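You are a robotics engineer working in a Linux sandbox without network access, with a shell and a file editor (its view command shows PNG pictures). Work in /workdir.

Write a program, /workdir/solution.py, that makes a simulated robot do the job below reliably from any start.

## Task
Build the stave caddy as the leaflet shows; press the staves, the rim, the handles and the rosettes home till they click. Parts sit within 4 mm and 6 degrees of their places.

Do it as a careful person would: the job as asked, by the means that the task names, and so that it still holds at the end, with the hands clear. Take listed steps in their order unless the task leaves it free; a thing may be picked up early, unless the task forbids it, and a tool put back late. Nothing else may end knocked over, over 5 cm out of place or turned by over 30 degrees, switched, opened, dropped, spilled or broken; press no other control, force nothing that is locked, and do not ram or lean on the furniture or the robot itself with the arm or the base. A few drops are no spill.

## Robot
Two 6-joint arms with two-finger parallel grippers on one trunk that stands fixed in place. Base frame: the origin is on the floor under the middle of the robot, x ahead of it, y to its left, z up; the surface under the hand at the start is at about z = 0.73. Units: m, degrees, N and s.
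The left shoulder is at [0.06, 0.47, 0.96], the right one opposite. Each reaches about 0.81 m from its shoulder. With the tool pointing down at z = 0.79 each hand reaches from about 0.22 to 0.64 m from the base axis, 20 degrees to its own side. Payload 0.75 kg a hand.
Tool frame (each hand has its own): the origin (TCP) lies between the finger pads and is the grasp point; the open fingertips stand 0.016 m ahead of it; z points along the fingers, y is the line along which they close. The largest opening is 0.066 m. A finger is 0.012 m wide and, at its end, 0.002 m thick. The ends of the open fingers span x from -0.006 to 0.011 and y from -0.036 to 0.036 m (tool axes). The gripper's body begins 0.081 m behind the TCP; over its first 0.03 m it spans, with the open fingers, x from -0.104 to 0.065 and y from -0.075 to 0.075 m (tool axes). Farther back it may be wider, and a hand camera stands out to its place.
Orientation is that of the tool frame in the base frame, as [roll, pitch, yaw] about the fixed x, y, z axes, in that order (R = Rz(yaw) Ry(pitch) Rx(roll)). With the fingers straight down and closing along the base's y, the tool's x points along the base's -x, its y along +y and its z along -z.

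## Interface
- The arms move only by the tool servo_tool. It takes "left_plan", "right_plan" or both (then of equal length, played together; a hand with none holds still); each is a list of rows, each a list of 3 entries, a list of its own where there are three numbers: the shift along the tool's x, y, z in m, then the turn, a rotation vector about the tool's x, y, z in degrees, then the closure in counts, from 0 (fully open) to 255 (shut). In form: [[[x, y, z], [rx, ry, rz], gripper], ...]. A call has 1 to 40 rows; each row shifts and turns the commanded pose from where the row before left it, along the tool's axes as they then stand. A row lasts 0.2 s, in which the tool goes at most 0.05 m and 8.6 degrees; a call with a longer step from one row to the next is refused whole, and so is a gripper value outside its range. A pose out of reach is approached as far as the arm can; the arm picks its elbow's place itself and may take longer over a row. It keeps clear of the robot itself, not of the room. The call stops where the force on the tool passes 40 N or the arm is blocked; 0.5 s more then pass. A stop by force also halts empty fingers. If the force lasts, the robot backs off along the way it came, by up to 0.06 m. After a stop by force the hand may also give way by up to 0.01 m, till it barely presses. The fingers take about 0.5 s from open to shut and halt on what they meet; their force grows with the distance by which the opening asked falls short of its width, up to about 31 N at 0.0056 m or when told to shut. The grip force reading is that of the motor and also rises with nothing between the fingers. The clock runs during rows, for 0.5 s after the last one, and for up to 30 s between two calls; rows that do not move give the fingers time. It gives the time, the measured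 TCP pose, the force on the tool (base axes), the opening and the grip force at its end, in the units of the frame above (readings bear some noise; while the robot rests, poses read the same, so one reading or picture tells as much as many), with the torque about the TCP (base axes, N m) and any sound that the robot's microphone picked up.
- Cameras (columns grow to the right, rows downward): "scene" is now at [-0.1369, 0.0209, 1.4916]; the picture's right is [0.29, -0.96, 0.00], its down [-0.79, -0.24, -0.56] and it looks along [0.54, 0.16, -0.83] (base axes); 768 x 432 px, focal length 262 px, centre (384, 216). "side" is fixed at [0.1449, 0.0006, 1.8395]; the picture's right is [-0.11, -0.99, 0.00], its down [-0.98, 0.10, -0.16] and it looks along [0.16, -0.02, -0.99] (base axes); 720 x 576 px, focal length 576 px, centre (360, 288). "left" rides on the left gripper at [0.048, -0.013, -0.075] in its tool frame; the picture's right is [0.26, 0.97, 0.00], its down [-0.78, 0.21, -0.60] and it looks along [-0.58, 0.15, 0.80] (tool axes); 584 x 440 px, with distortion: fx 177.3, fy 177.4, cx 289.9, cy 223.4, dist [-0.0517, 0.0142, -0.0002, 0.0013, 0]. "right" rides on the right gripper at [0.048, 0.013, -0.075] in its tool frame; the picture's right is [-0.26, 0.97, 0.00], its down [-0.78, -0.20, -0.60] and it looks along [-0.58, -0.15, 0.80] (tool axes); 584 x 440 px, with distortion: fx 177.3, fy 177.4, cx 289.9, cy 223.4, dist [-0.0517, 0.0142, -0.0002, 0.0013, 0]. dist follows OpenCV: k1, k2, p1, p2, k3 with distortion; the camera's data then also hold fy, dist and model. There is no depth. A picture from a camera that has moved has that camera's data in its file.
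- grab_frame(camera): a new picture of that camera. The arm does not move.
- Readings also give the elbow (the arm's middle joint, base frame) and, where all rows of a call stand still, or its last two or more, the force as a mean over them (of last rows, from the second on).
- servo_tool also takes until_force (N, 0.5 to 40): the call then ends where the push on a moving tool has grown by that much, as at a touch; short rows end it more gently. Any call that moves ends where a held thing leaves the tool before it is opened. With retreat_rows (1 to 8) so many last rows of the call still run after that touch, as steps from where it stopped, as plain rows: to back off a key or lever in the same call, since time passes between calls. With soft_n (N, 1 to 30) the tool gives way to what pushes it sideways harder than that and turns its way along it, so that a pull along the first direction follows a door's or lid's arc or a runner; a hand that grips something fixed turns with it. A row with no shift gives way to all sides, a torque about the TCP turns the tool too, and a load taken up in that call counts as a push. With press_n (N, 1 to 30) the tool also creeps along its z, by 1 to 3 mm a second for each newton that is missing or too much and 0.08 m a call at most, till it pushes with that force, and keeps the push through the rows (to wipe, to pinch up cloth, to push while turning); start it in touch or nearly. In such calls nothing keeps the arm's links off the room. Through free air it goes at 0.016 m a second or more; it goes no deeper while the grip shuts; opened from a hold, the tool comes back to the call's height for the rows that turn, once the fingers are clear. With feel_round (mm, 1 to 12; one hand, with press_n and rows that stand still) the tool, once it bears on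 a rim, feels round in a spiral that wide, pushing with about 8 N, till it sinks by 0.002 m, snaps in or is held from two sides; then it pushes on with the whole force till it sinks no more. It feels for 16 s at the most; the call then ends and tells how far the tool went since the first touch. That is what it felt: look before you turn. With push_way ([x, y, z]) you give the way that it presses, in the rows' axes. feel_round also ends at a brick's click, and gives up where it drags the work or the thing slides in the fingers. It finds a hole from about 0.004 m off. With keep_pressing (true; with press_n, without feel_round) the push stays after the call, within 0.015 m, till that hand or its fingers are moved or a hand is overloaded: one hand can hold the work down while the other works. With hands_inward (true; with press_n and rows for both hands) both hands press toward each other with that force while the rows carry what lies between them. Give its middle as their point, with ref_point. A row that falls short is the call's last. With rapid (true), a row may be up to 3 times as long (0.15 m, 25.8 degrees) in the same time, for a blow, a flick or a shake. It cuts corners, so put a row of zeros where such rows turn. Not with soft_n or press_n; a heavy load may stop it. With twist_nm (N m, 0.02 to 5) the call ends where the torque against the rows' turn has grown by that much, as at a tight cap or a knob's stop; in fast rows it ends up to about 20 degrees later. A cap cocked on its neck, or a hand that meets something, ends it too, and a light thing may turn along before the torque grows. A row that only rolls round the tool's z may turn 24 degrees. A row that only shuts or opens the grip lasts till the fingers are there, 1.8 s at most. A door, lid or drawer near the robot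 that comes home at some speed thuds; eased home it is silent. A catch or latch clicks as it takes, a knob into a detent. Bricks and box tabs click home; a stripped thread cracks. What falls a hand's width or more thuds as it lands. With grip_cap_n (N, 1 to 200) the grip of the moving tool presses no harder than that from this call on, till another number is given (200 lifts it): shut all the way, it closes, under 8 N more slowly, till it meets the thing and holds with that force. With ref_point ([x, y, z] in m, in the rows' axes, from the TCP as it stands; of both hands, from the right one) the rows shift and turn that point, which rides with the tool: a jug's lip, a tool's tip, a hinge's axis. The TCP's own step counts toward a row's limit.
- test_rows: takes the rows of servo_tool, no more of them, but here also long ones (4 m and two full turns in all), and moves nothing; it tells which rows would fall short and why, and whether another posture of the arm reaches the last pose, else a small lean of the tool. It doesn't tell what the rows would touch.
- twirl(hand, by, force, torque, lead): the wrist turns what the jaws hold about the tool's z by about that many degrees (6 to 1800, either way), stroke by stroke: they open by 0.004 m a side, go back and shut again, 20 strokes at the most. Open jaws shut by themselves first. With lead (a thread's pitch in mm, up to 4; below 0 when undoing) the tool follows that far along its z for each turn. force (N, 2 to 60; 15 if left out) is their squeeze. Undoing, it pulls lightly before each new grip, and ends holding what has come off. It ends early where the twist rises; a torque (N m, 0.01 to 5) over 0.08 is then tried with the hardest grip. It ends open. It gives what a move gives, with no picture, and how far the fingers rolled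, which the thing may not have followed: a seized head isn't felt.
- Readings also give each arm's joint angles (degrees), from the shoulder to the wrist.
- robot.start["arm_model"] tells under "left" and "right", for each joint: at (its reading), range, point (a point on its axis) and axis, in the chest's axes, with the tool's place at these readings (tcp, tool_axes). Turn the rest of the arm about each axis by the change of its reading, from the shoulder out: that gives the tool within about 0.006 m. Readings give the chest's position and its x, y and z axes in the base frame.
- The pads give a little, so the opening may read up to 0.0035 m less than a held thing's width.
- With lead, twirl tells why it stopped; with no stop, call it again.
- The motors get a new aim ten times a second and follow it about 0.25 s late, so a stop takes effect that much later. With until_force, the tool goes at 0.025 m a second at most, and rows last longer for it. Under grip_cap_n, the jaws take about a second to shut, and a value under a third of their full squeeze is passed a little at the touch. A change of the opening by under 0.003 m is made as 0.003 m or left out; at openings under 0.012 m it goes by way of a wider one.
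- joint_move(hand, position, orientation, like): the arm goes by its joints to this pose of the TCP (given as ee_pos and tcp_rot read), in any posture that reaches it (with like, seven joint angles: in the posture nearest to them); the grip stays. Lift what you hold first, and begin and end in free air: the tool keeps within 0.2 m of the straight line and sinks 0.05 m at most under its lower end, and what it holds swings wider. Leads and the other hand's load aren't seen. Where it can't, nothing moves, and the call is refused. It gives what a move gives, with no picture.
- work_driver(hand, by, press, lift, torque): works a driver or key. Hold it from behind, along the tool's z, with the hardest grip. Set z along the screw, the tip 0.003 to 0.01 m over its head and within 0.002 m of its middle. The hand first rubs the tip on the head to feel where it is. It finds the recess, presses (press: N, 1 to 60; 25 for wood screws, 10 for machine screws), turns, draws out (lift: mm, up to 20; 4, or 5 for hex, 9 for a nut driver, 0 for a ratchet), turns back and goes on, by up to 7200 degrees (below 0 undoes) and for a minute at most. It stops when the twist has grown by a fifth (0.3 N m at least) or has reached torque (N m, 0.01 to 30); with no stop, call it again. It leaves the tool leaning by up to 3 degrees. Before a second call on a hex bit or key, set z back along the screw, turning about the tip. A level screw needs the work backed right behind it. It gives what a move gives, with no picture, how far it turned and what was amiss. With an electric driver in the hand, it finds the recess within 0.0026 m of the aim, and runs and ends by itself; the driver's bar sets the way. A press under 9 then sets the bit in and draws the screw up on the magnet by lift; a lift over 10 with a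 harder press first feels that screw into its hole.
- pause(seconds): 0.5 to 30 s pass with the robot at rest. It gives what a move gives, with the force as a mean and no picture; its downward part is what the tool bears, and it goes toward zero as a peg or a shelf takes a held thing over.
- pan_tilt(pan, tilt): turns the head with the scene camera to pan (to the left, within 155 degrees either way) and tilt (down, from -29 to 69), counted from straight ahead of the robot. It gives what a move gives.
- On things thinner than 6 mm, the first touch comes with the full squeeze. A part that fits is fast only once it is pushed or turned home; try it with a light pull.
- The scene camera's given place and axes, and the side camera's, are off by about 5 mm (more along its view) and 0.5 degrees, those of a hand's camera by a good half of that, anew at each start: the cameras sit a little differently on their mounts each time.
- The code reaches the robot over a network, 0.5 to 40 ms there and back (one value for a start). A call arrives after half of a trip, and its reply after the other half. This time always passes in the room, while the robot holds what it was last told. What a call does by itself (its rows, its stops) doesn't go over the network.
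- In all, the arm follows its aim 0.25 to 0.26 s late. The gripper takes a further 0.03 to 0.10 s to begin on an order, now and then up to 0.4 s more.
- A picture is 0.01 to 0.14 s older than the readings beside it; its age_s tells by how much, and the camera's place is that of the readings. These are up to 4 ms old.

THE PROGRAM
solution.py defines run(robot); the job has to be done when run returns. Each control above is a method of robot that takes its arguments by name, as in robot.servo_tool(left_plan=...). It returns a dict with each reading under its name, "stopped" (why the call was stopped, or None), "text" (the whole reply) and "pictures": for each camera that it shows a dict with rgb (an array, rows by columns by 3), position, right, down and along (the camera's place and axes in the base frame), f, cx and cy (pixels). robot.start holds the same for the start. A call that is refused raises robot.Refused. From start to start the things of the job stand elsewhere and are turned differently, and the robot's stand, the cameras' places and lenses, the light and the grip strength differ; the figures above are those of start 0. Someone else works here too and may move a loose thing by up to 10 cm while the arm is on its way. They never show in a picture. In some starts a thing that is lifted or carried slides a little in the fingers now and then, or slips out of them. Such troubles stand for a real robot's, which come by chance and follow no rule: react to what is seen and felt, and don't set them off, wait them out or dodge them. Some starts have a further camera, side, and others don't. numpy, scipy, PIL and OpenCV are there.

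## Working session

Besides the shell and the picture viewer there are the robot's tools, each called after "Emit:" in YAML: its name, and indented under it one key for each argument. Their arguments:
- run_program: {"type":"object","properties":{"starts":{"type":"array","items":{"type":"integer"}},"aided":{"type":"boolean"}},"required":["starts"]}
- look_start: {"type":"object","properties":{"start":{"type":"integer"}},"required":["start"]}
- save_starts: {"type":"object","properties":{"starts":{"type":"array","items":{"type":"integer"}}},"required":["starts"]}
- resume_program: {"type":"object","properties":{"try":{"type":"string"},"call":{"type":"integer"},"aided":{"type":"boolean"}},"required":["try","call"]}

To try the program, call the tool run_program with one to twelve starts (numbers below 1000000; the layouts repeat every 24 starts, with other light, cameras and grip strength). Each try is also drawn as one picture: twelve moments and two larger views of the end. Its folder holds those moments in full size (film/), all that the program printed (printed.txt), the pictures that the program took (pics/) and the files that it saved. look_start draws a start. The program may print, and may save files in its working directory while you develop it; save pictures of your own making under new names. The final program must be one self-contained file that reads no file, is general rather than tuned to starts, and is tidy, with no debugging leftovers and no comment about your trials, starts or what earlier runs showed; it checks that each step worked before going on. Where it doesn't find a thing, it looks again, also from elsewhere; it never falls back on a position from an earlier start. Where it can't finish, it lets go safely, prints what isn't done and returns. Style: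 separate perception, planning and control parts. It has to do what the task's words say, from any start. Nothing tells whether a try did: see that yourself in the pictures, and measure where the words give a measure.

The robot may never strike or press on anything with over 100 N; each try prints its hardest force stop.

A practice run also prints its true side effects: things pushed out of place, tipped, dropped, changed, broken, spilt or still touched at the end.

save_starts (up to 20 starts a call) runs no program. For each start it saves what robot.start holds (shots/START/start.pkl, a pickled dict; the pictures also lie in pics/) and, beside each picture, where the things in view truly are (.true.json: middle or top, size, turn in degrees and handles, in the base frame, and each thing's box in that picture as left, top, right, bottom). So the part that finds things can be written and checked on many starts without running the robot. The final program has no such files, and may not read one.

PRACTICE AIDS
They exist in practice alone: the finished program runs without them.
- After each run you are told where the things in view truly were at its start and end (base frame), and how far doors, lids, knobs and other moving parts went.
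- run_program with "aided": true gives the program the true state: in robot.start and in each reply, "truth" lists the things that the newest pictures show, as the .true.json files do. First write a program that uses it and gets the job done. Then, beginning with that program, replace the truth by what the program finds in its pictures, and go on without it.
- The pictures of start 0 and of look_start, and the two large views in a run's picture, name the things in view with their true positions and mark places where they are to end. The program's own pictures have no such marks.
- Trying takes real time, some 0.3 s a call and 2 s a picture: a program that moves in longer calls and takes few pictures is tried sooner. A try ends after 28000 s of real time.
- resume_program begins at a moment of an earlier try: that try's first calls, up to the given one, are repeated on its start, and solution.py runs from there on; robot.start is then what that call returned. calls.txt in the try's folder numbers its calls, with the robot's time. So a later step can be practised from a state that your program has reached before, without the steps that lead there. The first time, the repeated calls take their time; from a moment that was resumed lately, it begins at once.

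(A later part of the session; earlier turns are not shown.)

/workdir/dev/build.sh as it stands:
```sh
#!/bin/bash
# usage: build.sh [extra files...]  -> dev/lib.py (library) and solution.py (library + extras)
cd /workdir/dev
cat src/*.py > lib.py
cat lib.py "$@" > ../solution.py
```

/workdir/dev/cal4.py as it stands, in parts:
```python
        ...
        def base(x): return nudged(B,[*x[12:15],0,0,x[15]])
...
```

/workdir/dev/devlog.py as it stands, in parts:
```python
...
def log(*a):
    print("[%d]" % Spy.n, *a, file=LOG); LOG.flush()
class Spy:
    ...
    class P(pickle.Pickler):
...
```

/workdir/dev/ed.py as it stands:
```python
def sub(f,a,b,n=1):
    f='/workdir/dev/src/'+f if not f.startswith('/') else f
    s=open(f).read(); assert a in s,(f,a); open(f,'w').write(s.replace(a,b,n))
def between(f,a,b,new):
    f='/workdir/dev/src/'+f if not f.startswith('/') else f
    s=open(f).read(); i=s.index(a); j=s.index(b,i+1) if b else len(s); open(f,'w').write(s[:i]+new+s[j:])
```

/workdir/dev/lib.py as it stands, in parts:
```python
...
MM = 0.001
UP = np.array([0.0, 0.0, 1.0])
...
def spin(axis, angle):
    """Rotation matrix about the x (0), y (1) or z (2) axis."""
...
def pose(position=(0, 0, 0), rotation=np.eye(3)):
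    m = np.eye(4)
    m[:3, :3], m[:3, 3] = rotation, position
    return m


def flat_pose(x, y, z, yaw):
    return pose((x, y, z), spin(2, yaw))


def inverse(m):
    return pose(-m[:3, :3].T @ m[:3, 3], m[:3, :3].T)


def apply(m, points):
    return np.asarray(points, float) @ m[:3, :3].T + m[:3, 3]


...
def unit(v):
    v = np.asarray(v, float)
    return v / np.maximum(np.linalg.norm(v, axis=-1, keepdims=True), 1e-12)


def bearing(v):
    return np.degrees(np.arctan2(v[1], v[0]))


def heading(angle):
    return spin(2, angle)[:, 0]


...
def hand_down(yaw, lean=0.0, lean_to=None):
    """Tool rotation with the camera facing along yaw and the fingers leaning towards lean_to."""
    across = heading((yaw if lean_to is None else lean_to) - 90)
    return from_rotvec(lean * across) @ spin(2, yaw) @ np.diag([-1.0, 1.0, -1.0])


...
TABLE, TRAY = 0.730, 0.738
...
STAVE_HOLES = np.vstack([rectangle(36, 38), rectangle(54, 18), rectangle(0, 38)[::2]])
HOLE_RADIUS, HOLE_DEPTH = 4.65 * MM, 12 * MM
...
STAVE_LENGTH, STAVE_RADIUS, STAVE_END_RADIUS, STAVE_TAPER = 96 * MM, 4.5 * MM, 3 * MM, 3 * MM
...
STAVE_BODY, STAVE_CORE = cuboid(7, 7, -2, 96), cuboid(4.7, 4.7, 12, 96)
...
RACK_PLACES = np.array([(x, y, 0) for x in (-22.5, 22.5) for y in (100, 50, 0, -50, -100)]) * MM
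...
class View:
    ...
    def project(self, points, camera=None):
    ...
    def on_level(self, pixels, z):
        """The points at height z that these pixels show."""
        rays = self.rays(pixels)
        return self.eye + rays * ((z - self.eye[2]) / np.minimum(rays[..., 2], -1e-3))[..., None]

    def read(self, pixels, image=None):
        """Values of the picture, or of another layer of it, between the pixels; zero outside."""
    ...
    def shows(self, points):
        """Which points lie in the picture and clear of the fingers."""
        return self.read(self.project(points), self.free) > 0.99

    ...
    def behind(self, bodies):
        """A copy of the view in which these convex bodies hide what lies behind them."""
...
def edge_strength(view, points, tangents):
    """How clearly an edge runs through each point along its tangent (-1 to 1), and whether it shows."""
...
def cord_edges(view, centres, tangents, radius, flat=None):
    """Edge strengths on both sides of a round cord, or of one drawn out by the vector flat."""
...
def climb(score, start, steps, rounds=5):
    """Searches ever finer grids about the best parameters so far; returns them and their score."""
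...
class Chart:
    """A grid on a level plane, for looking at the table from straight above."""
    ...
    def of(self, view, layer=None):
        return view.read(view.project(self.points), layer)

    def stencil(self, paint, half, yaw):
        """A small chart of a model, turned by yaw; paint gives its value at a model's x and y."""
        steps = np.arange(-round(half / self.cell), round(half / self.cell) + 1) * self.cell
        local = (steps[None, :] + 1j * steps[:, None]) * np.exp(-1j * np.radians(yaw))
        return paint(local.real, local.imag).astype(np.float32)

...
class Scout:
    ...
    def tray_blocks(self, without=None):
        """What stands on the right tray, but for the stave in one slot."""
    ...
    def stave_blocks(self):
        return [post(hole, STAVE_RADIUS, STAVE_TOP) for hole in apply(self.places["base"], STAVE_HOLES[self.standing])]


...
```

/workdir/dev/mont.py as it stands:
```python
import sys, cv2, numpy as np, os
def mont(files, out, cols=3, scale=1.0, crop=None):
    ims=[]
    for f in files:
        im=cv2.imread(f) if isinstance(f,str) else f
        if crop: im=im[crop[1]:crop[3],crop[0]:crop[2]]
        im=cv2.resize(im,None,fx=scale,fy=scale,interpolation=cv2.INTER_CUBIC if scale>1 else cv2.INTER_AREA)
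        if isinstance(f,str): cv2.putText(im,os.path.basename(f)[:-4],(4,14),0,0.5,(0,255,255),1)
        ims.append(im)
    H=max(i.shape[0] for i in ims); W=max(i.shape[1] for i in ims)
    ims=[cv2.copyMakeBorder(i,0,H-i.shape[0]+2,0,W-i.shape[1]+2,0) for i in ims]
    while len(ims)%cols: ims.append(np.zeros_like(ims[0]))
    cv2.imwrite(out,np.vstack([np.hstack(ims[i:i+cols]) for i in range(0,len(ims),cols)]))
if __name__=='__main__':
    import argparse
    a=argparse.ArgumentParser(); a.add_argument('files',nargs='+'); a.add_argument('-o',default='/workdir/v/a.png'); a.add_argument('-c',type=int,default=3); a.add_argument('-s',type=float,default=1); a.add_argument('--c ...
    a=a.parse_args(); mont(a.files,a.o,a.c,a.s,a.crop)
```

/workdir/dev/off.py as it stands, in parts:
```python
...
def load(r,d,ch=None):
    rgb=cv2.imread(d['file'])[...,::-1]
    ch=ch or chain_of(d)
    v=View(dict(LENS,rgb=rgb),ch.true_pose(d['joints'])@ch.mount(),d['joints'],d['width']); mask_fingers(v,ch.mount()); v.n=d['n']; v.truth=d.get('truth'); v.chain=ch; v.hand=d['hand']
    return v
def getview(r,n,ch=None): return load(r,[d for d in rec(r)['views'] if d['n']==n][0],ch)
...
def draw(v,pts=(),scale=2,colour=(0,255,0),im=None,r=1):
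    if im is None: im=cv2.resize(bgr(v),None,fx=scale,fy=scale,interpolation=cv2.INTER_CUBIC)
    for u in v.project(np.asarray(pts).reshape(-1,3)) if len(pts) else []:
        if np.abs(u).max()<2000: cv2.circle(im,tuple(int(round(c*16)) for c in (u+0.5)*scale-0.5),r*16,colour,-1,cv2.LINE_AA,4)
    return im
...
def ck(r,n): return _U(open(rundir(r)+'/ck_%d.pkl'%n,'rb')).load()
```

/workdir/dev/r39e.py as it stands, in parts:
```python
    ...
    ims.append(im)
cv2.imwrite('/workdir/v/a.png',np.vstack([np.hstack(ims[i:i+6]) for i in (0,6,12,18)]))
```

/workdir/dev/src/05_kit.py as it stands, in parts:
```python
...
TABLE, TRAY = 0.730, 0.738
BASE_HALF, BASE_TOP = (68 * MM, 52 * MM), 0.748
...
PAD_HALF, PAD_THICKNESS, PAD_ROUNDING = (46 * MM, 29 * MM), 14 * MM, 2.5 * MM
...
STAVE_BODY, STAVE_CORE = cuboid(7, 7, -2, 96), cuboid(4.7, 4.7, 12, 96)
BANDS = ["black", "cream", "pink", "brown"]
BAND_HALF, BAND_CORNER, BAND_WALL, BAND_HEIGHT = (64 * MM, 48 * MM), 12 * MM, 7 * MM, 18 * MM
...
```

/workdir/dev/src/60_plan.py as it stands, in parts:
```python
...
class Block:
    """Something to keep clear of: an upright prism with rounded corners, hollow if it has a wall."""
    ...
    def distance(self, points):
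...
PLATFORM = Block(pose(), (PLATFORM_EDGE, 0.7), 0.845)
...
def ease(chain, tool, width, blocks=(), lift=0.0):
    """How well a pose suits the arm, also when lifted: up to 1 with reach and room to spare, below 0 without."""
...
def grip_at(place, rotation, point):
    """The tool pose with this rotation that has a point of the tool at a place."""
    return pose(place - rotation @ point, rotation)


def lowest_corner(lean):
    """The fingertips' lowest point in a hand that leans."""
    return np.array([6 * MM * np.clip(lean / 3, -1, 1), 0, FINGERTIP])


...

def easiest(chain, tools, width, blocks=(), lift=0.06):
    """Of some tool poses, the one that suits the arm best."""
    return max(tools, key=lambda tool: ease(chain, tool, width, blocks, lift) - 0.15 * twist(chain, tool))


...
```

```bash
cd /workdir/dev; cp -r src src_060; cat > src/49_fallen.py <<'EOF'


def woodiness(view):
    """How much each pixel has the colour of a stave, from 0 to 1."""
    if "wood" not in view.cache:
        red, green, blue = np.moveaxis(np.log(view.rgb + 15), -1, 0)
        view.cache["wood"] = np.clip((red - blue - 0.25) / 0.2, 0, 1) * (red - green > 0.05) * (green - blue > 0.7 * (red - green))
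    return view.cache["wood"]


def lying_pose(middle, axis):
    across = unit(np.cross(UP, axis))
    return pose(middle, np.column_stack([axis, across, np.cross(axis, across)]))


def lying_guesses(view, middle, half, count=6):
    """Poses at which the view may show a lying stave: two edges with wood between them, which do not run on."""
    chart, maps = Chart(middle, half, TRAY + 0.012, 1.5 * MM), []
    wood, yaws = chart.of(view, woodiness(view)), np.arange(0, 180, 4)

    def mean_along(layer, yaw, aside, near=0.0, far=0.042):
        line = chart.stencil(lambda x, y: (near <= abs(x)) * (abs(x) < far) * np.clip(1 - abs(y - aside) / chart.cell, 0, 1), 0.07, yaw)
        return cv2.filter2D(layer, -1, line / line.sum(), borderType=cv2.BORDER_CONSTANT)

    for yaw in yaws:
        edges = edge_strength(view, chart.points, heading(yaw))[0].astype(np.float32)
        sides, beyond = (np.array([mean_along(edges, yaw, side * STAVE_RADIUS, *span) for side in (-1, 1)]) for span in ((), (0.054, 0.068)))
        maps.append((0.7 * sides.min(0) + 0.3 * sides.mean(0) - 0.3 * np.maximum(beyond.min(0), 0)) * mean_along(wood, yaw, 0))
    best, which, found = np.max(maps, 0), np.argmax(maps, 0), []
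    while len(found) < count and best.max() > 0.12:
        cell = np.unravel_index(best.argmax(), best.shape)
        found.append(flat_pose(*chart.points[cell], yaws[which[cell]]))
        best[(np.abs(apply(inverse(found[-1]), chart.points)) < (0.05, 0.008, 1)).all(-1)] = 0
    return found


def stave_signs(view, middles, axes):
    """For staves with these middles and axes: how clearly their sides and ends show, how woody and how
    evenly coloured they are, and the share of them that is in view."""
    middles, axes = middles[:, None], axes[:, None]
    centres, beyond = (middles + np.array(along)[:, None] * MM * axes for along in (range(-42, 43, 7), (-64, -56, 56, 64)))
    strength, shown = cord_edges(view, centres, axes, STAVE_RADIUS)
    sides = strength.sum(-1) / np.maximum(shown.sum(-1), 1)
    running_on = cord_edges(view, beyond, axes, STAVE_RADIUS)[0].reshape(2, -1, 2, 2).mean(-1).min(0).max(-1)
    side, sight = unit(np.cross(axes, middles - view.eye)), middles - view.eye
    away, out = np.cross(side, axes), np.array([[-1], [-1], [1], [1]]) * axes
    tips = middles + STAVE_LENGTH / 2 * out + 1.3 * MM * np.array([[-1], [1], [-1], [1]]) * side
    ends, seen = edge_strength(view, tips - 2.5 * MM * away * np.sign((out * sight).sum(-1, keepdims=True)), side)
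    outline = (0.525 * sides.min(0) + 0.225 * sides.mean(0) + 0.25 * ends.sum(-1) / np.maximum(seen.sum(-1), 2)
               - 0.2 * np.maximum(running_on, 0))
    pixels, clear = view.project(centres), view.shows(centres)
    wood = (view.read(pixels, woodiness(view)) * clear).sum(-1) / np.maximum(clear.sum(-1), 1)
    steps, pairs = np.linalg.norm(np.diff(np.log(view.read(pixels) + 15), axis=1), axis=-1), clear[:, 1:] & clear[:, :-1]
    even = (pairs / (1 + (steps / 0.15) ** 2)).sum(-1) / np.maximum(pairs.sum(-1), 1)
    return outline, wood, even, shown.mean((0, 2))


def stave_likeness(views, middles, axes):
    """How much the views show staves with these middles and axes; about a half for a real one."""
    signs = np.array([stave_signs(view, middles, axes) for view in views])
    outline, wood, even = (signs[:, :3] * signs[:, 3:]).sum(0) / np.maximum(signs[:, 3].sum(0), 0.6 * len(views))
    return outline * (1 + wood) * (1 + even) / 4


def fit_lying_stave(views, guess, rises=range(-16, 41, 4), slides=range(-20, 21, 4)):
    """The pose of a lying or leaning stave, and its likeness, from a guess that suits the first view.

    Each end may be higher by one of the rises, and the whole may be farther along by one of the slides (mm).
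    """
    ends = apply(guess, np.outer((-1, 1), (0.045, 0, 0)))
    rays = (ends - views[0].eye) / (ends - views[0].eye)[:, 2:]
    trials = np.array(list(itertools.product(rises, rises, slides))) * MM
    tips = ends + trials[:, :2, None] * rays
    axes = unit(tips[:, 1] - tips[:, 0])
    middles = tips.mean(1) + trials[:, 2:] * axes
    best = stave_likeness(views, middles, axes).argmax()
    start = lying_pose(middles[best], axes[best])

    def staves(changes):
        return apply(start, changes[:, :3] * MM), unit(np.insert(changes[:, 3:], 0, 48, axis=1)) @ start[:3, :3].T

    change, likeness = climb(lambda changes: stave_likeness(views, *staves(changes)), np.zeros(5), (2.5, 1.5, 1.5, 1.5, 1.5), 4)
    return lying_pose(*np.squeeze(staves(change[None]))), likeness
EOF
./build.sh; cat > /tmp/ds3.py <<'EOF'
from off import *
D=pickle.load(open('/tmp/ds.pkl','rb'))
def masked(v,job):
    v=v.behind([apply(job.places["base"], STAVE_CORE + hole - HOLE_DEPTH * UP) for hole in STAVE_HOLES[job.standing]])
    return v.behind([apply(job.places['rack'],STAVE_CORE+p) for p in RACK_PLACES[job.racked]])
def one(d):
    job=ck(d['r'],d['ck']); v=masked(getview(d['r'],d['n']),job)
    mid=v.on_level(np.array([290.,140.]),TRAY)
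    t0=time.time(); G=lying_guesses(v,mid,0.22); t=time.time()-t0
    tr=[v.project(c) for c,_,_ in d['staves']]
    vis=[v.shows(c[None])[0] and np.abs(c-mid)[:2].max()<0.19 for c,_,_ in d['staves']]
    out=[]
    for g in G:
        p,s=fit_lying_stave([v],g,(-12,0,12,24))
        h=[i for i,(c,_,_) in enumerate(d['staves']) if np.linalg.norm(v.on_level(v.project(c),p[2,3])-p[:3,3])<0.012]
        out.append((s,h))
    return d['r'],d['n'],sum(vis),out,t,time.time()-t0
if __name__=='__main__':
    from multiprocessing import Pool
    T,F=[],[];V=0
    with Pool(2) as p:
        for r,n,vis,out,t,t2 in p.imap(one,D[::2]):
            print(r,n,vis,' '.join(('%.2f*' if h else '%.2f')%s for s,h in out),'%.1f %.1f'%(t,t2)); V+=vis
            for s,h in out: (T if h else F).append(s)
    print(V,len(T),np.percentile(T,[0,10,25,50,90]),len(F),np.percentile(F,[50,75,90,100]))
EOF
./py /tmp/ds3.py
```

```text
058 123 1 0.43* 0.23 0.28 0.36 0.25 0.33 1.6 1.7
058 167 2 0.41* 0.30 0.39* 0.34 0.24 0.33 1.6 1.7
058 184 2 0.45* 0.31 0.40* 0.24 0.27 0.32 1.6 1.7
058 249 3 0.19 0.38* 0.44* 0.26 0.41* 0.28 1.6 1.7
058 393 4 0.46* 0.41* 0.24 0.30 0.39* 0.25 1.6 1.7
058 412 4 0.44* 0.44* 0.11 0.27 0.39* 0.33 1.6 1.7
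058 416 4 0.55 0.55* 0.56* 0.35 0.31 0.17 1.6 1.7
058 420 3 0.41* 0.42 0.30 0.29 0.29 0.53* 1.7 1.8
058 424 0 0.35 0.32 0.34 0.28 0.29 0.29 1.6 1.7
058 428 4 0.44* 0.48* 0.40* 0.27 0.27 0.31 1.6 1.7
058 432 0 0.41 0.42 0.20 0.17 0.31 0.43 1.4 1.5
058 436 0 0.46 0.44 0.42 0.29 0.39 0.09 1.4 1.5
058 443 4 0.56* 0.55* 0.41* 0.52* 0.39* 0.36 1.3 1.4
058 447 4 0.53* 0.30* 0.44 0.21* 0.44* 0.28 1.5 1.5
059 121 0 0.50 0.49 0.36 0.32 0.46 0.31 1.4 1.4
059 167 0 0.51 0.46 0.25 0.28 0.24 0.23 1.5 1.6
059 187 0 0.52 0.55 0.30 0.25 0.28 0.55 1.5 1.6
059 254 0 0.52 0.32 0.49 0.19 0.26 0.36 1.8 1.9
059 310 1 0.39 0.35 0.21 0.42* 0.30 0.28 1.6 1.7
060 139 0 0.26 0.32 0.34 0.57 0.37 0.24 1.5 1.6
060 183 0 0.29 0.25 0.36 0.36 0.48 0.47* 1.5 1.6
060 201 0 0.26 0.27 0.40 0.46 0.34 0.59 1.6 1.7
060 282 0 0.37 0.24 0.28 0.50* 0.39 0.43 1.5 1.6
060 325 0 0.36 0.26 0.31 0.49* 0.44 0.35 1.5 1.6
060 346 1 0.37 0.25 0.48* 0.46* 0.33 0.48 1.5 1.6
060 350 3 0.58 0.45* 0.25 0.28 0.38* 0.40 1.5 1.6
060 354 0 0.29 0.25 0.29 0.33 0.16 0.34 1.5 1.5
060 358 3 0.36 0.43 0.50* 0.39 0.42* 0.37 1.6 1.7
060 362 0 0.28 0.23 0.15 0.19 0.11 0.16 1.5 1.5
060 366 1 0.46 0.36* 0.29 0.28 0.21 0.22 1.5 1.6
060 373 3 0.44 0.21 0.13 0.54* 0.25* 0.49* 1.6 1.7
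060 377 0 0.16 0.12 0.22 0.25 0.16 0.22 1.5 1.6
47 44 [0.21 0.38 0.4  0.44 0.54] 148 [0.3  0.37 0.46 0.59]
```

```bash
cd /workdir/dev; cat > /tmp/ds4.py <<'EOF'
import sys; sys.path.insert(0,'/tmp')
from ds3 import *
ims=[]
for r,n in [('059',121),('059',187),('060',139),('058',436),('060',201),('058',416)]:
    d=[d for d in D if d['r']==r and d['n']==n][0]
    job=ck(d['r'],d['ck']); v=masked(getview(d['r'],d['n']),job)
    mid=v.on_level(np.array([290.,140.]),TRAY); im=draw(v,scale=1.3)
    for g in lying_guesses(v,mid,0.22):
        p,s=fit_lying_stave([v],g,(-12,0,12,24))
        u=(v.project(apply(p,[(-.048,0,0),(.048,0,0)]))*1.3).astype(int)
        if s>0.33: cv2.line(im,tuple(u[0]),tuple(u[1]),(255,0,0),1); cv2.putText(im,'%.2f'%s,tuple(u[0]),0,0.5,(255,0,0),2)
    ims.append(im[:420,60:-60])
cv2.imwrite('/workdir/v/a.png',np.vstack([np.hstack(ims[:2]),np.hstack(ims[2:4]),np.hstack(ims[4:])]))
EOF
./py /tmp/ds4.py
```

```text
(no output)
```

View /workdir/v/a.png

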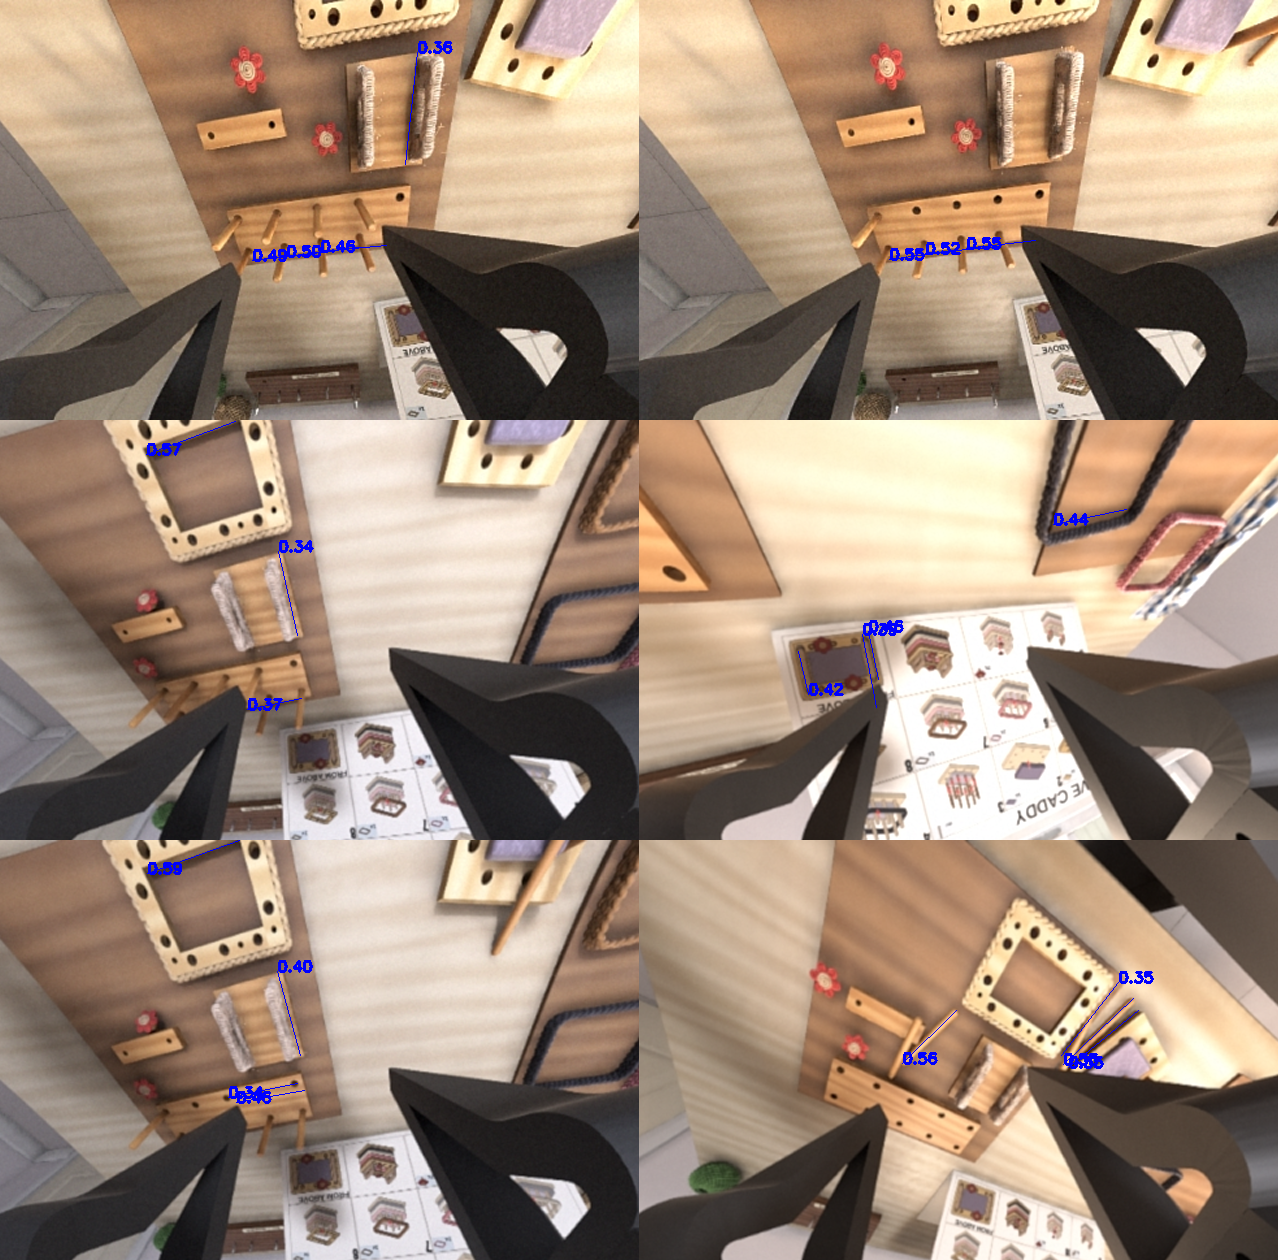

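```bash
cd /workdir/dev; cat > /tmp/e.py <<'EOF'
from ed import *
sub('05_kit.py','BANDS = [','''# A lying stave's pose has its origin in the middle and its x along the axis; this turns it into a standing one's.
FROM_FOOT = pose((-STAVE_LENGTH / 2, 0, 0), spin(1, 90))
BANDS = [''')
sub('60_plan.py','def easiest(','''def lying_grips(shifts, leans):
    """Grips across a lying stave, with the fingertips held level with its axis, clear of what it lies on."""
    return [(grip_at(np.array([x, 0, 0.5]) * MM, hand_down(0, lean), lowest_corner(lean)), price(x, lean))
            for x in shifts for lean in leans]


def easiest(''')
EOF
cat > /tmp/g1.py <<'EOF'
from off import *
def end_grips():
    return [(grip_at(np.array([x, 0, 0.5]) * MM, hand_down(0, lean), lowest_corner(lean)), (lean + 39) / 60 + (38 - x) / 50) for x in (38, 32) for lean in (-39, -35, -31, -27)]
FROM_FOOT = pose((-STAVE_LENGTH / 2, 0, 0), spin(1, 90))
for r,n in [('058',125),('058',251),('059',121),('059',254),('060',139),('060',282)]:
    job=ck(r,n); arm=job.right; base=job.places['base']; rack=job.places['rack']
    holes=apply(base,STAVE_HOLES); h=np.where(job.standing,9,np.linalg.norm(holes-arm.chain.shoulder,axis=1)).argmin()
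    ends=[flat_pose(*holes[h]-HOLE_DEPTH*UP,bearing(holes[h]-arm.chain.shoulder)+t)@inverse(FROM_FOOT) for t in range(-60,61,10)]
    print(r,n,base[:2,3],rack[:2,3],job.places['rim'][:2,3],[round(max(ease(arm.chain,e@g,0.02,job.stave_blocks(),0.11) for e in ends),2) for g,_ in end_grips()])
    blocks=job.tray_blocks()+job.stave_blocks()+[Block(base,BASE_HALF,BASE_TOP),Block(base,PAD_HALF,BASE_TOP+PAD_THICKNESS),Block(job.places['rim'],BASE_HALF,job.places['rim'][2,3]),Block(pose(),(1,1),TRAY-0.002)]
    for y in np.arange(0.1,-0.56,-0.05):
        row=''
        for x in np.arange(0.24,0.56,0.04):
            best=(-9,0)
            for yaw in range(0,360,30):
                p=flat_pose(x,y,(TRAY if y<-0.12 else TABLE)+STAVE_RADIUS,yaw); P=apply(p,np.linspace((-.048,0,0),(.048,0,0),5))
                if min(b.distance(P).min() for b in blocks[:-1]+[PLATFORM])<0.012: continue
                best=max(best,max((ease(arm.chain,p@g,0.02,blocks if y<-0.12 else blocks[:-1]+[Block(pose(P[-1]+0.14*heading(yaw)),(0.08,0.08),TRAY+0.018)],0.1)-c,yaw) for g,c in end_grips()[:4]))
            row+=' %5.2f/%3d'%best if best[0]>0 else '     -    '
        print('%5.2f'%y,row)
    if n==251: break
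EOF
./py /tmp/g1.py
```

```text
058 125 [0.33 0.01] [ 0.51 -0.22] [ 0.29 -0.15] [1.0, np.float64(0.98), np.float64(0.63), np.float64(0.31), 1.0, np.float64(0.94), np.float64(0.6), np.float64(0.28)]
 0.10      -         -         -         -      0.45/210  0.56/210  0.26/240  0.05/240     -    
 0.05      -         -         -         -         -         -      0.87/210  0.57/210  0.20/210
 0.00      -         -         -         -         -         -      0.86/180  0.41/180     -    
-0.05      -         -         -         -         -         -      0.35/180  0.42/180  0.75/180
-0.10      -         -         -         -         -         -         -         -      0.06/150
-0.15      -         -         -         -         -         -         -         -         -    
-0.20      -         -         -         -         -         -         -         -      0.06/270
-0.25   1.00/300  0.93/330     -      0.74/270     -         -         -         -      0.15/270
-0.30   1.00/330  1.00/330  0.93/330     -         -         -         -         -      0.80/270
-0.35   1.00/330  1.00/330  1.00/300     -         -         -         -         -      1.00/270
-0.40   1.00/330  1.00/330  1.00/330  1.00/330  1.00/330  1.00/300  1.00/300  1.00/270  1.00/270
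-0.45   1.00/330  1.00/330  1.00/330  1.00/330  1.00/330  1.00/330  1.00/300  1.00/270  1.00/270
-0.50   1.00/330  1.00/330  1.00/330  1.00/330  1.00/330  1.00/330  1.00/300  1.00/270  1.00/270
-0.55   1.00/330  1.00/330  1.00/330  1.00/330  1.00/330  1.00/300  1.00/270  1.00/270  1.00/240
058 251 [0.33 0.01] [ 0.51 -0.22] [ 0.29 -0.15] [1.0, np.float64(0.97), np.float64(0.62), np.float64(0.31), 1.0, np.float64(0.93), np.float64(0.59), np.float64(0.28)]
 0.10      -         -         -         -         -      0.18/270     -      0.05/240     -    
 0.05      -         -         -         -         -         -         -         -      0.20/210
 0.00      -         -         -         -         -         -         -      0.47/270     -    
-0.05      -         -         -         -         -         -      0.23/180  0.43/180  0.75/180
-0.10      -         -         -         -         -         -         -         -      0.06/150
-0.15      -         -         -         -         -         -         -         -      0.01/270
-0.20      -         -         -         -         -         -         -         -      0.01/270
-0.25   1.00/300  1.00/  0  0.93/330  0.69/270     -         -         -         -      0.11/270
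-0.30   1.00/330  1.00/330  0.93/330     -         -         -         -         -      0.85/270
-0.35   1.00/330  1.00/330  1.00/300     -         -         -         -      0.20/180  1.00/270
-0.40   1.00/330  1.00/330  1.00/330  1.00/330  1.00/330  1.00/300  1.00/300  1.00/270  1.00/270
-0.45   1.00/330  1.00/330  1.00/330  1.00/330  1.00/330  1.00/330  1.00/300  1.00/270  1.00/270
-0.50   1.00/330  1.00/330  1.00/330  1.00/330  1.00/330  1.00/330  1.00/300  1.00/270  1.00/270
-0.55   1.00/330  1.00/330  1.00/330  1.00/330  1.00/330  1.00/300  1.00/270  1.00/270  1.00/240
```

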